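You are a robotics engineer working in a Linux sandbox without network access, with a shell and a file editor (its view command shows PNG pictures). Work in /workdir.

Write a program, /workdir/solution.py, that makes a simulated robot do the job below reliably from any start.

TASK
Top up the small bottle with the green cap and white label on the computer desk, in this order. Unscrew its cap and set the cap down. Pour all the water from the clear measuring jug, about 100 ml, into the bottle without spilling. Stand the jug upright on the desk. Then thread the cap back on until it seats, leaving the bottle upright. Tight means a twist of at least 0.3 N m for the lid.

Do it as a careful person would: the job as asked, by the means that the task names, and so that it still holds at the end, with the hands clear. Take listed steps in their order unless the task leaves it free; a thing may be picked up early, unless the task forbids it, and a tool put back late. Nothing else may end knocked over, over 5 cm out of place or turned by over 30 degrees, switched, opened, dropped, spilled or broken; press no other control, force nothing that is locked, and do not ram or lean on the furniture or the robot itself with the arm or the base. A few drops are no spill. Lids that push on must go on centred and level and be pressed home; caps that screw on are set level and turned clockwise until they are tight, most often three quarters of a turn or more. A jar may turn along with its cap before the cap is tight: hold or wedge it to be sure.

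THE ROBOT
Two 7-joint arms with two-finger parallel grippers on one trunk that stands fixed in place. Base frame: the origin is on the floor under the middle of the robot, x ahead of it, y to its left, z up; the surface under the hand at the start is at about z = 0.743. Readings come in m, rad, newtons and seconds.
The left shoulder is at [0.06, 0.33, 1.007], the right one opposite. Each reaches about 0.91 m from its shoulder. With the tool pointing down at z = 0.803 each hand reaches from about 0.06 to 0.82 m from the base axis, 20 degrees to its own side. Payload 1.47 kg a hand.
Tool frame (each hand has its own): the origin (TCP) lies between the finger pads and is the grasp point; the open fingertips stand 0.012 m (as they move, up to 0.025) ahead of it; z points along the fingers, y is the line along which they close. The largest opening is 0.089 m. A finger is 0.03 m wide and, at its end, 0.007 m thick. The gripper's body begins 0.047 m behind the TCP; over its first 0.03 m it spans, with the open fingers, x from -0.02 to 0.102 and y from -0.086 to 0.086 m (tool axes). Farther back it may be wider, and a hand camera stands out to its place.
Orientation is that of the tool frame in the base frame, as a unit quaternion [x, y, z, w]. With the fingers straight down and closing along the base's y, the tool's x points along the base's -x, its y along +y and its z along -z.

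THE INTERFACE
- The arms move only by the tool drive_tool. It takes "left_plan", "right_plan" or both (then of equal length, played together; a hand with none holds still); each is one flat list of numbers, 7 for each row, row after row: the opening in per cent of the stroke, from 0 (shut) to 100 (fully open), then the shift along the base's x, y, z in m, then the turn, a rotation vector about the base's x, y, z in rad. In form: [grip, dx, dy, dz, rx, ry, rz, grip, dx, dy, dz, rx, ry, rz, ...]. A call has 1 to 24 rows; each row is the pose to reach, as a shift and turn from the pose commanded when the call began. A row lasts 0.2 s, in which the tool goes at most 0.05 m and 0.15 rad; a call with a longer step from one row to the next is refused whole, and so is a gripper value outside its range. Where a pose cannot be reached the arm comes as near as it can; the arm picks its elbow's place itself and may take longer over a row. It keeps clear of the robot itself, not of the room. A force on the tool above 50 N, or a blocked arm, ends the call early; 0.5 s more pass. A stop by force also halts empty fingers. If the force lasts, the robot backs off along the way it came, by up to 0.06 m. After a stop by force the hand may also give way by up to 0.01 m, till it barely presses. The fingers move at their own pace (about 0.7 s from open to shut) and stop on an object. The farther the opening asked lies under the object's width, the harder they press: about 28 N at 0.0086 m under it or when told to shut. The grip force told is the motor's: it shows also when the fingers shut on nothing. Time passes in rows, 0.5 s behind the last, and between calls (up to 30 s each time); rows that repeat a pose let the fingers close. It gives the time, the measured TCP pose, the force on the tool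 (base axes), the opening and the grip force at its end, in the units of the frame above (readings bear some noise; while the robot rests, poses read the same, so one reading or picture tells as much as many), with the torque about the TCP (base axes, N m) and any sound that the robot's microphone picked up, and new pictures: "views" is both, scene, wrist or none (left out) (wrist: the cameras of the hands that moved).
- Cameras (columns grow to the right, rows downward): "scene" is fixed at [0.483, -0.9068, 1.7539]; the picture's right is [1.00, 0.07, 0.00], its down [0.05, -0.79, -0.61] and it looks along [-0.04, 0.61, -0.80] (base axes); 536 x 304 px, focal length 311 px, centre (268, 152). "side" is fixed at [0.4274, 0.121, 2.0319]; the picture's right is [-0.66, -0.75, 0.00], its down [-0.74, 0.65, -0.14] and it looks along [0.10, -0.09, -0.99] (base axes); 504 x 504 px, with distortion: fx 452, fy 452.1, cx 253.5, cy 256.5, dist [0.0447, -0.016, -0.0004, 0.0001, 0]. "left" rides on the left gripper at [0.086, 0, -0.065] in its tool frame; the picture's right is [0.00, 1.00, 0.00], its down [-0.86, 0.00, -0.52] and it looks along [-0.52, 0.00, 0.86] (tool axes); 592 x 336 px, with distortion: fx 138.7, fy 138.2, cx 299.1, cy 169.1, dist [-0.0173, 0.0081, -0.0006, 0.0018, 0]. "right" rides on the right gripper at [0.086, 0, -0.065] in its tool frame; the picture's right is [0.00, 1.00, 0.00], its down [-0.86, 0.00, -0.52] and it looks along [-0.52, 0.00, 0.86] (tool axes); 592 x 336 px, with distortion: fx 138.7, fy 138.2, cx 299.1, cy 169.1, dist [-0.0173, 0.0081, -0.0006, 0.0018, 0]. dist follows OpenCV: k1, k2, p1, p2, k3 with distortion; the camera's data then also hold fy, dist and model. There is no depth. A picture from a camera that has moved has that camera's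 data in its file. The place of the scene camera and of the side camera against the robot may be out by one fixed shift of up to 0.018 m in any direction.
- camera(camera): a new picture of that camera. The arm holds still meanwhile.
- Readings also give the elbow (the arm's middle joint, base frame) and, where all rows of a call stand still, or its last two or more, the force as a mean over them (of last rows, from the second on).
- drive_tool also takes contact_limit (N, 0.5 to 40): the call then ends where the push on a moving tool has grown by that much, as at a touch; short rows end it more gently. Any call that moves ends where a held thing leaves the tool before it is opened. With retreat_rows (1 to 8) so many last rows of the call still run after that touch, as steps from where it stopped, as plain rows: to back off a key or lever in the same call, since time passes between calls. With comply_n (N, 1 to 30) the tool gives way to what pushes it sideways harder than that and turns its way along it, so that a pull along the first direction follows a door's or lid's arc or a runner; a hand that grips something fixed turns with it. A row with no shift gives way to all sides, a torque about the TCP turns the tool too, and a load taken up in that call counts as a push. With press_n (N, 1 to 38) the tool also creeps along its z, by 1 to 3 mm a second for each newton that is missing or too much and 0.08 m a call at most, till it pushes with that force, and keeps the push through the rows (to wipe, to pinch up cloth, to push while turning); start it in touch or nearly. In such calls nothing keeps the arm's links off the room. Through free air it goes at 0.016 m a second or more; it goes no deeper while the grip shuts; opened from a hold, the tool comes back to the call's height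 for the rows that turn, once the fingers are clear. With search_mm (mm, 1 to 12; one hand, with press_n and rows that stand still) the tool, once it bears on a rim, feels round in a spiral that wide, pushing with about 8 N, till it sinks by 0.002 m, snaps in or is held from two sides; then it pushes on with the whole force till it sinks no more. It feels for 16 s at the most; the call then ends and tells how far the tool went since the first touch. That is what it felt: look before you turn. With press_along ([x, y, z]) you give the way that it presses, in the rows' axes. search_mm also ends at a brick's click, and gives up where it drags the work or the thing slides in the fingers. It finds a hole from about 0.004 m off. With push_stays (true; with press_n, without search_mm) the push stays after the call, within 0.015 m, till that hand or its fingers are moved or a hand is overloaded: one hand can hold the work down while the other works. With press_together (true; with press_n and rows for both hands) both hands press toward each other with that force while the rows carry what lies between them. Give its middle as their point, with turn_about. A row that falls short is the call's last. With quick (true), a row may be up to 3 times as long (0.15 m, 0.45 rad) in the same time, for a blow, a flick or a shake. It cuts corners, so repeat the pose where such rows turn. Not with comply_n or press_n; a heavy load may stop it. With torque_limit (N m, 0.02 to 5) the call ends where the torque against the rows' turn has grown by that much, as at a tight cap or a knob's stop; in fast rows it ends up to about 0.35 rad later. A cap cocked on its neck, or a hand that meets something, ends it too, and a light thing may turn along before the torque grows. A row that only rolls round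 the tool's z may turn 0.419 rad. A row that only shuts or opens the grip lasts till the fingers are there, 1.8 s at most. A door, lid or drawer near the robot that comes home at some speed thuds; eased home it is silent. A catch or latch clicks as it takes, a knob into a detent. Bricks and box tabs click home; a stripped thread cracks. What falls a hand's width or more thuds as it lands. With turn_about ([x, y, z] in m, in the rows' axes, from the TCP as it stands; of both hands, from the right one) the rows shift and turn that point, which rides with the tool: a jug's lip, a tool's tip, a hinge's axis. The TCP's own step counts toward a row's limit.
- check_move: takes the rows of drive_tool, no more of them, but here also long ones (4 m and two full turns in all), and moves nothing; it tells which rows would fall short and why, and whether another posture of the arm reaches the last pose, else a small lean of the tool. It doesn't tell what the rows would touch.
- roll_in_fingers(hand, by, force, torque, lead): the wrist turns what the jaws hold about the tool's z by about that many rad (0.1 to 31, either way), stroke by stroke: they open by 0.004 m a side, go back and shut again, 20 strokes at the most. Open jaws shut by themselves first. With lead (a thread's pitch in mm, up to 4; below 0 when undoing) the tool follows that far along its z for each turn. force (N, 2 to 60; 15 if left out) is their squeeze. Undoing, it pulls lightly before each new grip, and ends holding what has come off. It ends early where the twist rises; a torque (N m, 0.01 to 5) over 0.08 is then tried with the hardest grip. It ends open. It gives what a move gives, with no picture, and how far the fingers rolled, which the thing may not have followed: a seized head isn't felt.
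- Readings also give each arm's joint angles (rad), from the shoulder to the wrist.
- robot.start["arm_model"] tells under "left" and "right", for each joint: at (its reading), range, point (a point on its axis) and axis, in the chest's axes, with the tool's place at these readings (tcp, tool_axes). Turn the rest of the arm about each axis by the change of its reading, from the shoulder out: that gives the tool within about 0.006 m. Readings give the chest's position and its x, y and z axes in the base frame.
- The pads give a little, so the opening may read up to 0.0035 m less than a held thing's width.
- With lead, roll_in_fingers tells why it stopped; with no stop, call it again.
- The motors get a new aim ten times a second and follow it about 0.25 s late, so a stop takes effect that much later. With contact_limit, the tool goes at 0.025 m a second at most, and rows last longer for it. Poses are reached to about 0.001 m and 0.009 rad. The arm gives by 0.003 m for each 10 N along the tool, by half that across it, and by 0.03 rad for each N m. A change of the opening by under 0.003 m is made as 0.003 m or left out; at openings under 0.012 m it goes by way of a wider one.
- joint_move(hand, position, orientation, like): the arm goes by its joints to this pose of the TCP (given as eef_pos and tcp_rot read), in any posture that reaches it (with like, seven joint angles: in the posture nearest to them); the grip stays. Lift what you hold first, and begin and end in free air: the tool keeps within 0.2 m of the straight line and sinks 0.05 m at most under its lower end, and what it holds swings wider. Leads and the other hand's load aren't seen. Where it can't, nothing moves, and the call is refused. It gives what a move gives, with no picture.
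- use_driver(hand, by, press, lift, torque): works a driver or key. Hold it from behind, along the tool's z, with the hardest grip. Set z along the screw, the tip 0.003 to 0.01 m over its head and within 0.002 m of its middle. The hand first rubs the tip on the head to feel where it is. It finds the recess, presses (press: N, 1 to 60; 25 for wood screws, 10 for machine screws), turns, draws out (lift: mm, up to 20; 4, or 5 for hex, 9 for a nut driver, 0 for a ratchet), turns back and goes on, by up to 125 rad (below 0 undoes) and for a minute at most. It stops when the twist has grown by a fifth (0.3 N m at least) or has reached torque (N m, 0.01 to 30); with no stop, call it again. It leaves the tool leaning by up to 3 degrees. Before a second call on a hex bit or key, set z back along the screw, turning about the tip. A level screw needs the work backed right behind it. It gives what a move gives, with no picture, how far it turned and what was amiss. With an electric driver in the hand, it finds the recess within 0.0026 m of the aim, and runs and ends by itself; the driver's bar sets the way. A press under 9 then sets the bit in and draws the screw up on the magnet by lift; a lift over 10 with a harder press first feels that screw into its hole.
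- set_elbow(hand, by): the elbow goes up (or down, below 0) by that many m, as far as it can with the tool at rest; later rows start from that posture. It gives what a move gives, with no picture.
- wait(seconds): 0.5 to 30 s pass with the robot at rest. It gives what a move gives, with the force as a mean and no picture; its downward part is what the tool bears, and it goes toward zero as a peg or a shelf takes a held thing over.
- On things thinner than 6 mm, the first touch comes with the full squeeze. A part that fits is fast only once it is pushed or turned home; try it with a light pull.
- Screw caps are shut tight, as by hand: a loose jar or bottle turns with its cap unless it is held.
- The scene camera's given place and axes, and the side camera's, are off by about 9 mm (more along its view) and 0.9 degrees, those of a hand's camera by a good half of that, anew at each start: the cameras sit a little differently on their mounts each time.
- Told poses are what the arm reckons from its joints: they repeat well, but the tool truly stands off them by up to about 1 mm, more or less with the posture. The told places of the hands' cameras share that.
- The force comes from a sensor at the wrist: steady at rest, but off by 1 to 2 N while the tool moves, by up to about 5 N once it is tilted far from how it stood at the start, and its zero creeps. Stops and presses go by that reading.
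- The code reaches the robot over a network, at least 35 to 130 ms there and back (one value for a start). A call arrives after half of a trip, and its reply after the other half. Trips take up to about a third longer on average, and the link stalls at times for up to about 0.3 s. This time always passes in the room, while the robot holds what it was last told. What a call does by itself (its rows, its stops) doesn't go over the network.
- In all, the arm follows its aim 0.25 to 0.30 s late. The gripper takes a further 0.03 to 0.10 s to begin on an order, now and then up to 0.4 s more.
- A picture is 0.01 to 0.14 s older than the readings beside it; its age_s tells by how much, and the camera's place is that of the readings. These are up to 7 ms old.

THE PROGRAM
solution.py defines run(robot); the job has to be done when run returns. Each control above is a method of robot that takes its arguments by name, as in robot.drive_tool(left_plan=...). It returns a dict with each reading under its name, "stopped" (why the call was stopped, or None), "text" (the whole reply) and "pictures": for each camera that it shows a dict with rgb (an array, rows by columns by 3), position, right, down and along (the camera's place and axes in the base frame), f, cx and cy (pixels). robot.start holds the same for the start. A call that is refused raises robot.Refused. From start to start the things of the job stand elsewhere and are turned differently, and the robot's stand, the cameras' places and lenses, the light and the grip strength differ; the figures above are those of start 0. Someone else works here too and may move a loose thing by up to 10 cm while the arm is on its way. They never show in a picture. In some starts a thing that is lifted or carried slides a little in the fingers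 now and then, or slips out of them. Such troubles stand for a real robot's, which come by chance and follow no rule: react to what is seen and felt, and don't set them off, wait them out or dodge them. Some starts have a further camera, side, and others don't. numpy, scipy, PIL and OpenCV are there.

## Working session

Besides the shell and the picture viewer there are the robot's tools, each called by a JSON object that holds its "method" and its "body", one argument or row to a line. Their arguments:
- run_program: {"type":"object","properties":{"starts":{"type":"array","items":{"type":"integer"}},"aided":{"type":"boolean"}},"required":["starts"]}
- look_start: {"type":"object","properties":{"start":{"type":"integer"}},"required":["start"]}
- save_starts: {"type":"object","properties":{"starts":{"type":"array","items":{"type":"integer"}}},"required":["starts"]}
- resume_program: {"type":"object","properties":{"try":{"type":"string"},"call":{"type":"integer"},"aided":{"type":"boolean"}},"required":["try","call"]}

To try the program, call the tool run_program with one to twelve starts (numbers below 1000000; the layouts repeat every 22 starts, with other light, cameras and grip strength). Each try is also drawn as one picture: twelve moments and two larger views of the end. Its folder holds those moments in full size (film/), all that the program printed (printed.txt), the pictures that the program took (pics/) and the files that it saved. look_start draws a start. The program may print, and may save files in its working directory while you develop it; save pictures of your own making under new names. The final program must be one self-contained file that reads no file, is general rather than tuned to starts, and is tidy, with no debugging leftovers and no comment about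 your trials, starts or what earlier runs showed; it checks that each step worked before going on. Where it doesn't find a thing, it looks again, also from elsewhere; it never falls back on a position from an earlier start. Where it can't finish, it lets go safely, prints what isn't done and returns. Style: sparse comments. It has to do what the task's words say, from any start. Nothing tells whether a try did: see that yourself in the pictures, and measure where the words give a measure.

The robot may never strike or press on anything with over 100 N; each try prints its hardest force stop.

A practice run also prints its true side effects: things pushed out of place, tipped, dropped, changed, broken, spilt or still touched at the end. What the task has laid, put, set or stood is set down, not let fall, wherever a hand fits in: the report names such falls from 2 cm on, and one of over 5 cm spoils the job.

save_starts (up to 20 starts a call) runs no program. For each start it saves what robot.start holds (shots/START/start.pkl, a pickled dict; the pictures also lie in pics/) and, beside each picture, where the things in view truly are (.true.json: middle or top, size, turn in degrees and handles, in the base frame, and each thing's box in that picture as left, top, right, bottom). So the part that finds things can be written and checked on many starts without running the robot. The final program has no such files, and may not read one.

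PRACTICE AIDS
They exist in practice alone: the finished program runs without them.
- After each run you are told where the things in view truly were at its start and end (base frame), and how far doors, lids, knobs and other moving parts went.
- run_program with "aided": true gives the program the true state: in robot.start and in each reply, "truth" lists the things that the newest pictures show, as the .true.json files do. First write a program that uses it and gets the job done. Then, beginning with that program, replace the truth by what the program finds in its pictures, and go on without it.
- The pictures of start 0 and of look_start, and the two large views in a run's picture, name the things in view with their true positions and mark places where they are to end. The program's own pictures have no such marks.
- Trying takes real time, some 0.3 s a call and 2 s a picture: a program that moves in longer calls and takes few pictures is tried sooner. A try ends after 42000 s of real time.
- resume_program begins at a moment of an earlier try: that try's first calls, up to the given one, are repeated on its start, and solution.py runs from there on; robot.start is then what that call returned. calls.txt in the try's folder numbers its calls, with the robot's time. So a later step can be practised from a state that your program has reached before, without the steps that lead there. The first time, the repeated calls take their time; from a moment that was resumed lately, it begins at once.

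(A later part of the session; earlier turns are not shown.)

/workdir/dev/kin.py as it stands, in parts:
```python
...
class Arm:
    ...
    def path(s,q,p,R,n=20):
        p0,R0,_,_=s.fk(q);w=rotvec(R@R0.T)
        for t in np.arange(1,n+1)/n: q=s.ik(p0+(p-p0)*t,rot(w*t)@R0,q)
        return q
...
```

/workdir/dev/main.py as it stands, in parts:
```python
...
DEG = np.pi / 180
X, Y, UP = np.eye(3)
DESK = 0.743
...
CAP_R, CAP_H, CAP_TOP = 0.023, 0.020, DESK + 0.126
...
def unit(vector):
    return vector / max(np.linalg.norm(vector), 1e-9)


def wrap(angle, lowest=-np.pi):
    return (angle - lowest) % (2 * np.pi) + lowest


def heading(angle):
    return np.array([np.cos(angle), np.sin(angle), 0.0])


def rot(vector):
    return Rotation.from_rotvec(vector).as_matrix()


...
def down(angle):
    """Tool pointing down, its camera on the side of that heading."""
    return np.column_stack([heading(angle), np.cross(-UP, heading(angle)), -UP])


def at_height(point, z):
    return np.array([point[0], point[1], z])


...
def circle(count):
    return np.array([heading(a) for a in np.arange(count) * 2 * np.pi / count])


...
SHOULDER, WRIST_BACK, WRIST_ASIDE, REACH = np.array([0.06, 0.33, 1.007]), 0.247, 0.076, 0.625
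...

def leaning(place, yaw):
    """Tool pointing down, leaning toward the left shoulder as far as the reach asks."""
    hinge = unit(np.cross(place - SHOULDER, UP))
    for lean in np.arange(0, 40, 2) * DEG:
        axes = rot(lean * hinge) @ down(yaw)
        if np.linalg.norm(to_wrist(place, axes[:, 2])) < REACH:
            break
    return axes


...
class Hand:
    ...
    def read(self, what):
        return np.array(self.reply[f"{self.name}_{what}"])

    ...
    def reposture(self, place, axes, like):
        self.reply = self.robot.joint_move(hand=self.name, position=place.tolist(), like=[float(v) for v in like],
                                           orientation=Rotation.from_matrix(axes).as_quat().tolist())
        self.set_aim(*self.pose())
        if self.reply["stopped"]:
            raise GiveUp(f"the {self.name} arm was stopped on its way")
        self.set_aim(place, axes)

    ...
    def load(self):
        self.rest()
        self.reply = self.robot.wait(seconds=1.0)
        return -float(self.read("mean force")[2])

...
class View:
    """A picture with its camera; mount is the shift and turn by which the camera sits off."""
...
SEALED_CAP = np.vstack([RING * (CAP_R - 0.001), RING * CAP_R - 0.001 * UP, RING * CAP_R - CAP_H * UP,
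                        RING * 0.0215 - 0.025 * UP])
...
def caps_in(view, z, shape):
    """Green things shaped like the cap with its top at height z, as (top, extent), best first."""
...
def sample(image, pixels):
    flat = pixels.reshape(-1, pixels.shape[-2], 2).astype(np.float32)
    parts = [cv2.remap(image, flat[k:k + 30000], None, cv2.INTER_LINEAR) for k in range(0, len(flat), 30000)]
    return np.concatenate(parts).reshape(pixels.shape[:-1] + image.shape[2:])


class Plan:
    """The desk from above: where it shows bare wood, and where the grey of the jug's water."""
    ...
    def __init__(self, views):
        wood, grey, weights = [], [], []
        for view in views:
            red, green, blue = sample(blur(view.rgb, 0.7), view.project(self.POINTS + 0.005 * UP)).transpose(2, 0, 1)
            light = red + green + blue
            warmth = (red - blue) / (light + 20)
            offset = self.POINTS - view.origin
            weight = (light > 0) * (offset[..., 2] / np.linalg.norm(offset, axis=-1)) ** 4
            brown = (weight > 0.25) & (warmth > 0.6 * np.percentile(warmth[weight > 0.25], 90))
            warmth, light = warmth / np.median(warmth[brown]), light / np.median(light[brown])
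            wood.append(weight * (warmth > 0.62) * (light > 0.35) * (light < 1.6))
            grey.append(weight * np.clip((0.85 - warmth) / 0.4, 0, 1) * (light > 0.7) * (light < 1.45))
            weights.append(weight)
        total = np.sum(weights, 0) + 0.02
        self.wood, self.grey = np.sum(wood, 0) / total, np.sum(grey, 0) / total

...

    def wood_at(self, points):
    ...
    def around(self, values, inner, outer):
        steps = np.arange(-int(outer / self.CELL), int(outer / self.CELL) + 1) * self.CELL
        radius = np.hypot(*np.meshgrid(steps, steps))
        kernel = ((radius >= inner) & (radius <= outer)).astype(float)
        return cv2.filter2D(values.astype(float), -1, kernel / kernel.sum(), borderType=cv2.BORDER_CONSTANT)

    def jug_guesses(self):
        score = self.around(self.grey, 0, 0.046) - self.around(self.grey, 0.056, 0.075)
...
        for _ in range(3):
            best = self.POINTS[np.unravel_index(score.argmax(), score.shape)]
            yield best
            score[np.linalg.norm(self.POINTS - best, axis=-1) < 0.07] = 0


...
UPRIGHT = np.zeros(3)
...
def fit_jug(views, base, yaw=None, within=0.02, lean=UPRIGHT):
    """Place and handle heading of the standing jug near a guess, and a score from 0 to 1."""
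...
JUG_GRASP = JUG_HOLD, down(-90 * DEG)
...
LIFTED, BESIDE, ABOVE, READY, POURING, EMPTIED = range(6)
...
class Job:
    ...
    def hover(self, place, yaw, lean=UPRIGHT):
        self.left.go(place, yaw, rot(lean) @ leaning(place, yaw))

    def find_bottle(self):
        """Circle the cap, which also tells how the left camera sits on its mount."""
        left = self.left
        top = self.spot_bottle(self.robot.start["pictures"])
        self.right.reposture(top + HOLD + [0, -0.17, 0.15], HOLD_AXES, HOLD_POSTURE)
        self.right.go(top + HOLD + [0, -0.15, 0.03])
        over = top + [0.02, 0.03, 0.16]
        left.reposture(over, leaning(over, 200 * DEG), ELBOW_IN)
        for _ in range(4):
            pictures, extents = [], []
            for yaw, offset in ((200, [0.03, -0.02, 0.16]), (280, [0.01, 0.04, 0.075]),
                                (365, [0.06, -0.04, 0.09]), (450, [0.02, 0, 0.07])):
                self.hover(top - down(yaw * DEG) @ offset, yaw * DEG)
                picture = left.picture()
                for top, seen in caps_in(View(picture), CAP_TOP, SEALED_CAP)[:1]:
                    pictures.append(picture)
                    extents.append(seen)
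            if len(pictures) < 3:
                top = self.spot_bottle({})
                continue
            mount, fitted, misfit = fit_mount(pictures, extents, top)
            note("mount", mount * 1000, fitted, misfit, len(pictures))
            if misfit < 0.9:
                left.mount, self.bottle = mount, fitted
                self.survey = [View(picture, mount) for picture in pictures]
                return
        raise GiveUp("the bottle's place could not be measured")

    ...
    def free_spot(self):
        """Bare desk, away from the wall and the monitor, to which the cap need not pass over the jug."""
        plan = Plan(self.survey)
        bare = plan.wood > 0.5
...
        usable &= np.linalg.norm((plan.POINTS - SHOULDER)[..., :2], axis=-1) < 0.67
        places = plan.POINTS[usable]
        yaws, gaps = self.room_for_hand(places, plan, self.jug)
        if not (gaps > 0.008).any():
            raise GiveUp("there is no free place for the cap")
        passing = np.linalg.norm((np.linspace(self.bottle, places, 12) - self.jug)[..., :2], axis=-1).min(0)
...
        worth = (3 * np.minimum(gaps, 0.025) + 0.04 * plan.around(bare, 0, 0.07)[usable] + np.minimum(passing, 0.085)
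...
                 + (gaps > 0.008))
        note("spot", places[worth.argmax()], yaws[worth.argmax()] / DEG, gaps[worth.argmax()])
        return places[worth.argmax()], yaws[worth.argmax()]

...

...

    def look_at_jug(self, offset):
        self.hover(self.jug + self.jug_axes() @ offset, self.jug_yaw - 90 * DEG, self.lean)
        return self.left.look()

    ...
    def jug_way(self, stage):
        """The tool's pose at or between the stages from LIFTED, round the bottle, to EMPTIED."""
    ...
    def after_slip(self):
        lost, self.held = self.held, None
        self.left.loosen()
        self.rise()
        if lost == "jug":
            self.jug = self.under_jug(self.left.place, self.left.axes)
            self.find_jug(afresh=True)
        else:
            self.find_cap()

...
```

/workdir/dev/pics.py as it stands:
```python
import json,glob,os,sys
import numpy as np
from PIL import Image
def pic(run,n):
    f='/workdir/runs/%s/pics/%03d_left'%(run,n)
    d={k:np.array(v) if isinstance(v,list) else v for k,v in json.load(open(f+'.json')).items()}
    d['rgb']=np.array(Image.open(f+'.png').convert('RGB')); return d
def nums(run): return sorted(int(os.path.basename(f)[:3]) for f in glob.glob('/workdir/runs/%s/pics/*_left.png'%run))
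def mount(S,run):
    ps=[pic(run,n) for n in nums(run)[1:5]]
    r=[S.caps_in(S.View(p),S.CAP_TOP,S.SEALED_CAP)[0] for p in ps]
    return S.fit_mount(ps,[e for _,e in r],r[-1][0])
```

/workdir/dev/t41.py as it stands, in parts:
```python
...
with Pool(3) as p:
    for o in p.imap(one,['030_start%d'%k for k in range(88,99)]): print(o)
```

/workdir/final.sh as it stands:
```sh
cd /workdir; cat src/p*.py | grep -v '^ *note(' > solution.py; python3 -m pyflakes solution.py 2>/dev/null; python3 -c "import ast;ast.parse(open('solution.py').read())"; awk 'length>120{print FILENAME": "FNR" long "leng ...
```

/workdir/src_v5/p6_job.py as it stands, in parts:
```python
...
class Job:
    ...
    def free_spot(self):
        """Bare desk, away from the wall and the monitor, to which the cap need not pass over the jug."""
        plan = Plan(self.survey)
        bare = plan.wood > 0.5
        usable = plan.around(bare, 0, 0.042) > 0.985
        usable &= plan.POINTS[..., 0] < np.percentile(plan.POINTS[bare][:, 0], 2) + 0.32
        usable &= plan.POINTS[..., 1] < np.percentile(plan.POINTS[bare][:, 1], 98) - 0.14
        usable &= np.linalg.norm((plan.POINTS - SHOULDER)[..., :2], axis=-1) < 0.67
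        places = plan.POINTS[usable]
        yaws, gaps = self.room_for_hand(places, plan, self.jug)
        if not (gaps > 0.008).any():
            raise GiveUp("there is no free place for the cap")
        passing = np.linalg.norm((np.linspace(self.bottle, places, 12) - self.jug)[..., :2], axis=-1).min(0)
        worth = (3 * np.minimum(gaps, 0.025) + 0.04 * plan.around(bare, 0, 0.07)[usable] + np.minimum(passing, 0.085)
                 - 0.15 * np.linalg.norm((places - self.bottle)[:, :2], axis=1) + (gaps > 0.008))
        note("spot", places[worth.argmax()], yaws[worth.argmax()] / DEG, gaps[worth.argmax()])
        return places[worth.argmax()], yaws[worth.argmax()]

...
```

```bash
cd /workdir && cp solution_v5.py solution.py
python3 - <<'EOF'
def sub(p, a, b):
    s=open(p).read()
    assert s.count(a)==1, (a,s.count(a))
    open(p,'w').write(s.replace(a,b))
p='src/p4_jug.py'
sub(p,'''        self.wood, self.grey = np.sum(wood, 0) / total, np.sum(grey, 0) / total
''','''        self.wood, self.grey = np.sum(wood, 0) / total, np.sum(grey, 0) / total

    def leeway(self):
        """How far each point is from the wall on the left and the monitor at the back."""
        bare = self.POINTS[self.wood > 0.5]
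        return np.min([np.percentile(bare[:, 0], 2) + 0.46, np.percentile(bare[:, 1], 98)] - self.POINTS[..., :2], -1)
''')
sub(p,'''        score *= np.minimum(self.around(self.wood, 0.056, 0.075), 0.5)
''','''        score *= np.minimum(self.around(self.wood, 0.056, 0.075), 0.5) * (self.leeway() > 0.1)
''')
p='src/p6_job.py'
sub(p,'''        usable = plan.around(bare, 0, 0.042) > 0.985
        usable &= plan.POINTS[..., 0] < np.percentile(plan.POINTS[bare][:, 0], 2) + 0.32
        usable &= plan.POINTS[..., 1] < np.percentile(plan.POINTS[bare][:, 1], 98) - 0.14
''','''        usable = (plan.around(bare, 0, 0.042) > 0.985) & (plan.leeway() > 0.14)
''')
sub(p,'''        worth = (3 * np.minimum(gaps, 0.025) + 0.04 * plan.around(bare, 0, 0.07)[usable] + np.minimum(passing, 0.085)
                 - 0.15 * np.linalg.norm((places - self.bottle)[:, :2], axis=1) + (gaps > 0.008))
''','''        way = np.array([self.under_jug(*self.jug_way(stage)) for stage in np.linspace(LIFTED, ABOVE, 17)])
        off_way = np.linalg.norm(places - way[:, None], axis=-1).min(0)
        worth = (3 * np.minimum(gaps, 0.025) + 0.04 * plan.around(bare, 0, 0.07)[usable] + np.minimum(passing, 0.085)
                 + WAY * np.minimum(off_way, 0.1) - 0.15 * np.linalg.norm((places - self.bottle)[:, :2], axis=1)
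                 + (gaps > 0.008))
''')
sub(p,'''    def look_at_jug(self, offset):
''','''    def under_jug(self, place, axes):
        """The point of the desk under the held jug's base, for this pose of the tool."""
        return at_height(place - axes @ self.grasp[1].T @ self.grasp[0], DESK)

    def look_at_jug(self, offset):
''')
sub(p,'''at_height(self.left.place - self.left.axes @ self.grasp[1].T @ self.grasp[0], DESK)''','''self.under_jug(self.left.place, self.left.axes)''')
EOF
cat src/p*.py > dev/main.py
cat > dev/t42.py <<'EOF'
import sys,time; sys.path.insert(0,'/workdir')
from pics import *
import main as S, pickle
from main import *
S.note=lambda *a:N.append(a); N=[]
runs=['030_start%d'%k for k in range(88,99)]+[os.path.basename(d) for d in sorted(glob.glob('/workdir/runs/02[02]_*'))]
seen={}
for r in runs: seen.setdefault(int(r.split('start')[1])%22,r)
ims=[]
for lay,run in sorted(seen.items()):
    try:
        m,b,e=mount(S,run); ns=nums(run); P={n:pic(run,n) for n in ns[:25]}
        a,c=[(a,c) for a,c in zip(ns[5:24],ns[6:25]) if all(1.02<P[k]['position'][2]<1.06 for k in (a,c))][0]
    except Exception as x: print(lay,run,x); continue
    vs=[View(P[k],m) for k in ns[1:5]+[a,c]]
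    j=Job.__new__(Job); j.survey=vs; j.grasp=JUG_GRASP; j.lean=UPRIGHT
    j.bottle=caps_in(View(P[ns[ns.index(a)-1]],m),CAP_TOP,SEALED_CAP)[0][0]
    P0=Plan(vs[:4]); g=next(P0.jug_guesses())
    j.jug,y,s=fit_jug(vs[4:],g); j.jug_yaw=wrap(y,255*DEG)
    plan=Plan(vs); im=cv2.resize((np.dstack([plan.wood*(plan.leeway()>.14),plan.wood*(plan.leeway()>.1),plan.wood])*160).astype(np.uint8),None,fx=2,fy=2)
    px=lambda p:tuple(int(v) for v in (p-plan.POINTS[0,0])[1::-1]/.002)
    way=np.array([j.under_jug(*j.jug_way(t)) for t in np.linspace(0,2,17)])
    for w in way: cv2.circle(im,px(w),2,(255,255,0),-1)
    cv2.circle(im,px(j.jug),30,(255,255,0)); cv2.circle(im,px(j.bottle),15,(255,255,255))
    o=f'{lay} {s:.2f} lee {sample(P0.leeway().astype(np.float32),((j.jug-plan.POINTS[0,0])[1::-1]/.004)[None,None])[0,0]:.3f}'
    for S.WAY,col in ((0,(0,0,255)),(float(sys.argv[1]),(0,255,0))):
        p,yaw=j.free_spot(); cv2.circle(im,px(p),11,col,2); cv2.line(im,px(p),px(p+.1*heading(yaw)),col)
        o+=f' | {p[:2].round(3)} {yaw/DEG:.0f} gap {N[-1][3]:.3f} off {np.linalg.norm(way-p,axis=1).min():.3f} pass {np.linalg.norm((np.linspace(j.bottle,p,12)-j.jug)[:,:2],axis=1).min():.3f}'
    print(o); im=im[30:330,90:420].copy(); cv2.putText(im,str(lay),(5,20),0,.7,(255,255,255),2); ims.append(cv2.resize(im,None,fx=.75,fy=.75))
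while len(ims)%6: ims.append(ims[0]*0)
cv2.imwrite('v42.png',np.vstack([np.hstack(ims[k:k+6]) for k in range(0,len(ims),6)]))
EOF
cd dev; python3 t42.py 0.7
```

```text
0 0.84 lee 0.215 | [ 0.564 -0.004] 395 gap 0.025 off 0.071 pass 0.134 | [ 0.576 -0.032] 380 gap 0.023 off 0.098 pass 0.142
1 0.65 lee 0.259 | [ 0.612 -0.032] 380 gap 0.026 off 0.048 pass 0.146 | [0.576 0.136] 410 gap 0.027 off 0.099 pass 0.085
2 0.66 lee 0.266 | [0.632 0.18 ] 440 gap 0.069 off 0.121 pass 0.096 | [0.632 0.18 ] 440 gap 0.069 off 0.121 pass 0.096
3 0.74 lee 0.243 | [ 0.564 -0.024] 425 gap 0.026 off 0.046 pass 0.158 | [0.688 0.132] 455 gap 0.088 off 0.143 pass 0.127
4 0.78 lee 0.258 | [0.688 0.18 ] 455 gap 0.057 off 0.136 pass 0.100 | [0.688 0.18 ] 455 gap 0.057 off 0.136 pass 0.100
5 0.81 lee 0.260 | [0.688 0.184] 455 gap 0.071 off 0.129 pass 0.113 | [0.688 0.184] 455 gap 0.071 off 0.129 pass 0.113
6 0.74 lee 0.250 | [0.584 0.148] 365 gap 0.027 off 0.005 pass 0.124 | [0.696 0.184] 455 gap 0.116 off 0.103 pass 0.152
7 0.65 lee 0.236 | [0.68  0.128] 455 gap 0.051 off 0.093 pass 0.116 | [0.692 0.136] 455 gap 0.064 off 0.108 pass 0.116
8 0.69 lee 0.246 | [0.552 0.016] 350 gap 0.025 off 0.073 pass 0.129 | [ 0.564 -0.012] 380 gap 0.025 off 0.101 pass 0.133
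9 0.84 lee 0.274 | [0.52  0.028] 425 gap 0.025 off 0.045 pass 0.142 | [0.508 0.232] 395 gap 0.037 off 0.099 pass 0.081
10 0.75 lee 0.278 | [0.568 0.02 ] 350 gap 0.025 off 0.042 pass 0.147 | [0.688 0.184] 455 gap 0.068 off 0.156 pass 0.129
11 022_start77 list index out of range
12 020_start56 list index out of range
13 020_start57 list index out of range
14 020_start58 list index out of range
15 020_start59 list index out of range
16 020_start60 list index out of range
18 020_start62 list index out of range
19 020_start63 list index out of range
20 020_start64 list index out of range
21 020_start65 list index out of range
```

View /workdir/dev/v42.png

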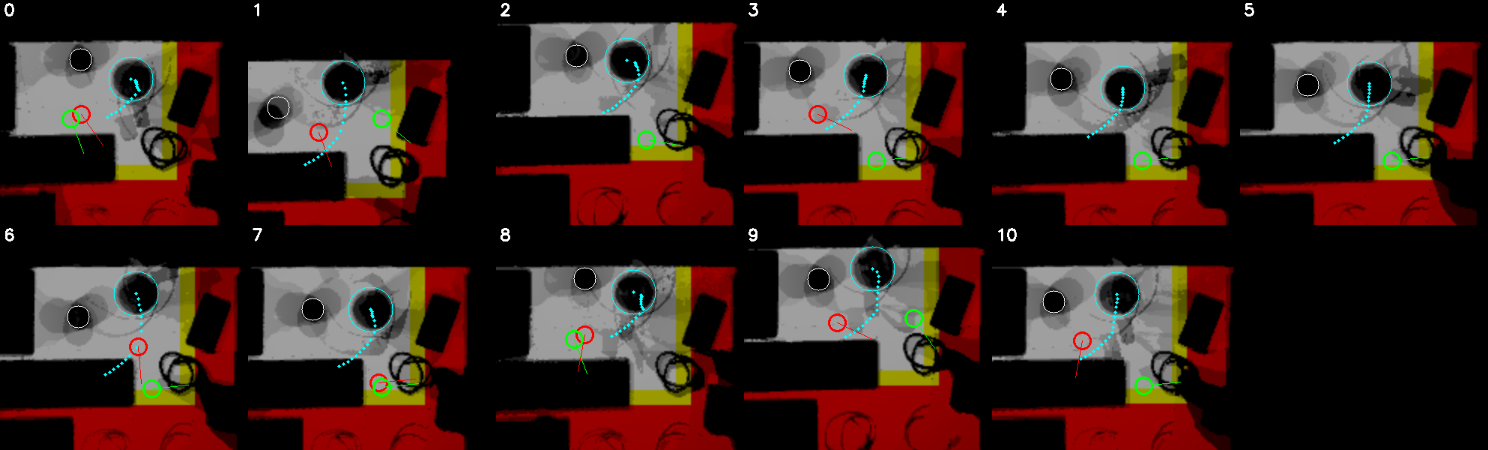

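```bash
cd /workdir && sed -i 's/np.percentile(bare\[:, 0\], 2) + 0.46/np.percentile(bare[:, 0], 2) + 0.5/; s/(self.leeway() > 0.1)/(self.leeway() > 0.13)/' src/p4_jug.py && sed -i 's/(plan.leeway() > 0.14)/(plan.leeway() > 0.18)/' src/p6_job.py && cat src/p*.py > dev/main.py; for d in runs/0[123]*; do n=$(ls $d/pics 2>/dev/null | grep -c left.png); l=$(ls $d | grep -c log.pkl); [ $n -gt 8 -o $l = 1 ] && echo -n "$(basename $d | sed s/_start/:/):$n:$l "; done
```

```text
010:5:0:1 011:5:0:1 012:5:0:1 013:5:0:1 014:5:0:1 015:5:0:1 016:1:0:1 016:15:0:1 016:19:0:1 016:21:0:1 017:0:0:1 017:1:0:1 017:12:0:1 017:14:0:1 017:17:0:1 017:18:0:1 017:19:0:1 017:2:0:1 017:37:0:1 017:43:0:1 017:7:0:1 017:8:0:1 018:0:0:1 018:1:0:1 018:17:0:1 018:21:0:1 018:7:0:1 018:8:0:1 019:10:0:1 019:11:0:1 019:21:0:1 019:3:0:1 019:4:0:1 019:6:0:1 019:8:0:1 019:9:0:1 020:44:0:1 020:45:0:1 020:46:0:1 020:56:0:1 020:57:0:1 020:58:0:1 020:59:0:1 020:60:0:1 020:62:0:1 020:63:0:1 020:64:0:1 020:65:0:1 021:12:0:1 021:21:0:1 022:69:0:1 022:70:0:1 022:71:0:1 022:72:0:1 022:73:0:1 022:74:0:1 022:75:0:1 022:77:0:1 022:78:0:1 022:84:0:1 022:85:0:1 022:87:0:1 023:12:0:1 024:0:0:1 024:12:0:1 024:15:0:1 025:12:0:1 026:12:0:1 027:1:0:1 027:12:0:1 027:19:0:1 027:2:0:1 027:5:0:1 027:8:0:1 028:13:0:1 028:16:0:1 028:3:0:1 028:7:0:1 030:88:26:0 030:89:26:0 030:90:41:0 030:91:26:0 030:92:27:0 030:93:26:0 030:94:26:0 030:95:37:0 030:96:27:0 030:97:28:0 030:98:26:0 033:90:17:1 034:15:52:1 034:17:46:1 034:18:55:1 034:19:22:1 034:5:51:1 034:6:66:1 
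```

```bash
cd /workdir && python3 - <<'EOF'
s=open('dev/t42.py').read()
s=s.replace("""m,b,e=mount(S,run); ns=nums(run); P={n:pic(run,n) for n in ns[:25]}""",
"""if run.startswith('030'): m,b,e=mount(S,run); ns=nums(run); P={n:pic(run,n) for n in ns[:25]}
        else:
            log=pickle.load(open('/workdir/runs/%s/log.pkl'%run,'rb')); m=[l['note'][1]/1000 for l in log if l.get('note',[0])[0]=='mount'][-1]
            P=dict(enumerate([None]+[l['reply']['pictures']['left'] for l in log if l.get('call')=='camera' and 'pictures' in l['reply']])); ns=list(P)""")
s=s.replace("02[02]_*'))]","02[02]_*'))]+['034_start17']").replace('>.14','>.18').replace('>.1)','>.13)')
open('dev/t42.py','w').write(s)
EOF
cd dev; python3 t42.py 0.7
```

```text
0 0.84 lee 0.215 | [ 0.564 -0.004] 395 gap 0.025 off 0.071 pass 0.134 | [ 0.576 -0.032] 380 gap 0.023 off 0.098 pass 0.142
1 0.65 lee 0.259 | [ 0.612 -0.032] 380 gap 0.026 off 0.048 pass 0.146 | [0.608 0.116] 395 gap 0.039 off 0.086 pass 0.105
2 0.66 lee 0.266 | [0.632 0.18 ] 440 gap 0.069 off 0.121 pass 0.096 | [0.632 0.18 ] 440 gap 0.069 off 0.121 pass 0.096
3 0.74 lee 0.243 | [ 0.564 -0.024] 425 gap 0.026 off 0.046 pass 0.158 | [0.688 0.132] 455 gap 0.088 off 0.143 pass 0.127
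4 0.78 lee 0.258 | [0.688 0.18 ] 455 gap 0.057 off 0.136 pass 0.100 | [0.688 0.18 ] 455 gap 0.057 off 0.136 pass 0.100
5 0.81 lee 0.260 | [0.688 0.184] 455 gap 0.071 off 0.129 pass 0.113 | [0.688 0.184] 455 gap 0.071 off 0.129 pass 0.113
6 0.74 lee 0.250 | [0.584 0.148] 365 gap 0.027 off 0.005 pass 0.124 | [0.696 0.184] 455 gap 0.116 off 0.103 pass 0.152
7 0.65 lee 0.236 | [0.68  0.128] 455 gap 0.051 off 0.093 pass 0.116 | [0.692 0.136] 455 gap 0.064 off 0.108 pass 0.116
8 0.69 lee 0.246 | [0.552 0.016] 350 gap 0.025 off 0.073 pass 0.129 | [ 0.564 -0.012] 380 gap 0.025 off 0.101 pass 0.133
9 0.84 lee 0.274 | [0.52  0.028] 425 gap 0.025 off 0.045 pass 0.142 | [0.512 0.212] 410 gap 0.025 off 0.080 pass 0.086
10 0.75 lee 0.278 | [0.568 0.02 ] 350 gap 0.025 off 0.042 pass 0.147 | [0.688 0.184] 455 gap 0.068 off 0.156 pass 0.129
11 0.83 lee 0.220 | [ 0.536 -0.04 ] 380 gap 0.025 off 0.049 pass 0.169 | [ 0.572 -0.1  ] 380 gap 0.023 off 0.097 pass 0.203
12 0.75 lee 0.281 | [ 0.604 -0.06 ] 335 gap 0.015 off 0.031 pass 0.129 | [ 0.588 -0.08 ] 410 gap 0.012 off 0.054 pass 0.143
13 0.73 lee 0.247 | [ 0.56  -0.048] 395 gap 0.027 off 0.069 pass 0.146 | [ 0.576 -0.08 ] 380 gap 0.027 off 0.101 pass 0.156
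14 0.82 lee 0.215 | [ 0.564 -0.024] 395 gap 0.027 off 0.058 pass 0.157 | [ 0.576 -0.044] 395 gap 0.025 off 0.077 pass 0.166
15 0.72 lee 0.332 | [0.5   0.152] 410 gap 0.025 off 0.028 pass 0.133 | [0.364 0.22 ] 410 gap 0.031 off 0.087 pass 0.085
16 0.84 lee 0.248 | [ 0.576 -0.04 ] 395 gap 0.024 off 0.071 pass 0.134 | [ 0.576 -0.04 ] 395 gap 0.024 off 0.071 pass 0.134
17 0.75 lee 0.235 | [0.368 0.036] 260 gap 0.015 off 0.136 pass 0.136 | [0.368 0.036] 260 gap 0.015 off 0.136 pass 0.136
18 0.67 lee 0.236 | [ 0.568 -0.012] 290 gap 0.022 off 0.047 pass 0.142 | [ 0.412 -0.052] 485 gap 0.015 off 0.161 pass 0.161
19 0.72 lee 0.279 | [0.712 0.176] 425 gap 0.027 off 0.036 pass 0.098 | [0.7   0.216] 395 gap 0.038 off 0.074 pass 0.087
20 0.79 lee 0.281 | [0.62  0.032] 365 gap 0.017 off 0.051 pass 0.127 | [0.62  0.032] 365 gap 0.017 off 0.051 pass 0.127
21 0.82 lee 0.213 | [0.468 0.012] 380 gap 0.026 off 0.048 pass 0.170 | [ 0.516 -0.06 ] 380 gap 0.026 off 0.102 pass 0.208
```

View /workdir/dev/v42.png

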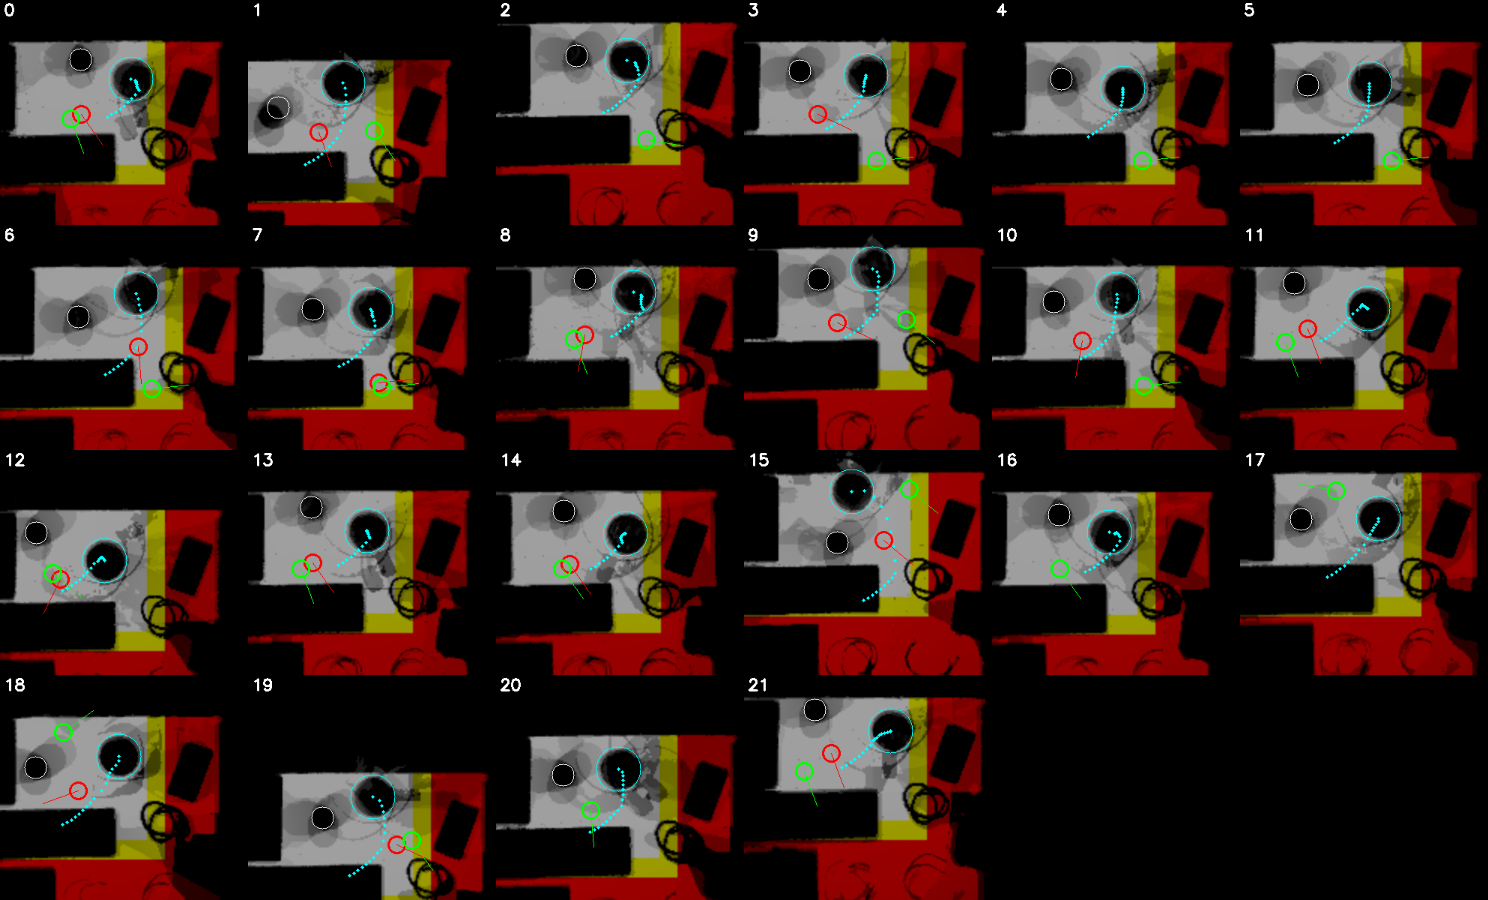

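```bash
cd /workdir && python3 - <<'EOF'
def sub(p, a, b):
    s=open(p).read()
    assert s.count(a)==1, (a,s.count(a))
    open(p,'w').write(s.replace(a,b))
sub('src/p2_hand.py','''def leaning(place, yaw):
    """Tool pointing down, leaning toward the left shoulder as far as the reach asks."""
    hinge = unit(np.cross(place - SHOULDER, UP))
    for lean in np.arange(0, 40, 2) * DEG:
        axes = rot(lean * hinge) @ down(yaw)
''','''def reachable(place, wanted):
    """The wanted axes of the tool, tilted toward the left shoulder as far as the reach asks."""
    hinge = unit(np.cross(place - SHOULDER, UP))
    for tilt in np.arange(0, 40, 2) * DEG:
        axes = rot(tilt * hinge) @ wanted
''')
p='src/p6_job.py'
sub(p,'rot(lean) @ leaning(place, yaw))','reachable(place, rot(lean) @ down(yaw)))')
sub(p,'leaning(over, 200 * DEG)','reachable(over, down(200 * DEG))')
sub(p,'WAY * np.minimum(off_way, 0.1)','WAY * np.minimum(off_way, 0.08)')
sub(p,'"""Bare desk, away from the wall and the monitor, to which the cap need not pass over the jug."""','"""A place and yaw for the cap: on bare desk, off the jug\'s way, and reached without passing over the jug."""')
EOF
cat src/p*.py > dev/main.py; (cd dev; python3 t42.py 0.7 | cut -d'|' -f1,3); sed -i 's/WAY \* np.minimum/0.7 * np.minimum/' src/p6_job.py; sh final.sh; grep -n 'leaning(' solution.py; python3 -c "import solution"; cp -r src src_v6
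```

```text
0 0.84 lee 0.215 | [ 0.576 -0.016] 395 gap 0.025 off 0.082 pass 0.138
1 0.65 lee 0.259 | [0.596 0.112] 395 gap 0.028 off 0.080 pass 0.099
2 0.66 lee 0.266 | [0.632 0.18 ] 440 gap 0.069 off 0.121 pass 0.096
3 0.74 lee 0.243 | [ 0.572 -0.044] 410 gap 0.025 off 0.055 pass 0.169
4 0.78 lee 0.258 | [0.688 0.18 ] 455 gap 0.057 off 0.136 pass 0.100
5 0.81 lee 0.260 | [0.688 0.184] 455 gap 0.071 off 0.129 pass 0.113
6 0.74 lee 0.250 | [0.688 0.18 ] 455 gap 0.107 off 0.094 pass 0.151
7 0.65 lee 0.236 | [0.68  0.128] 455 gap 0.051 off 0.093 pass 0.116
8 0.69 lee 0.246 | [0.56  0.008] 395 gap 0.026 off 0.081 pass 0.131
9 0.84 lee 0.274 | [0.512 0.212] 410 gap 0.025 off 0.080 pass 0.086
10 0.75 lee 0.278 | [0.568 0.02 ] 350 gap 0.025 off 0.042 pass 0.147
11 0.83 lee 0.220 | [ 0.572 -0.084] 395 gap 0.026 off 0.081 pass 0.199
12 0.75 lee 0.281 | [ 0.588 -0.08 ] 410 gap 0.012 off 0.054 pass 0.143
13 0.73 lee 0.247 | [ 0.572 -0.06 ] 395 gap 0.027 off 0.081 pass 0.151
14 0.82 lee 0.215 | [ 0.576 -0.044] 395 gap 0.025 off 0.077 pass 0.166
15 0.72 lee 0.332 | [0.384 0.22 ] 440 gap 0.028 off 0.078 pass 0.093
16 0.84 lee 0.248 | [ 0.576 -0.04 ] 395 gap 0.024 off 0.071 pass 0.134
17 0.75 lee 0.235 | [0.368 0.036] 260 gap 0.015 off 0.136 pass 0.136
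18 0.67 lee 0.236 | [ 0.412 -0.052] 485 gap 0.015 off 0.161 pass 0.161
19 0.72 lee 0.279 | [0.7   0.216] 395 gap 0.038 off 0.074 pass 0.087
20 0.79 lee 0.281 | [0.62  0.032] 365 gap 0.017 off 0.051 pass 0.127
21 0.82 lee 0.213 | [ 0.512 -0.04 ] 425 gap 0.028 off 0.082 pass 0.204
1157 solution.py
```

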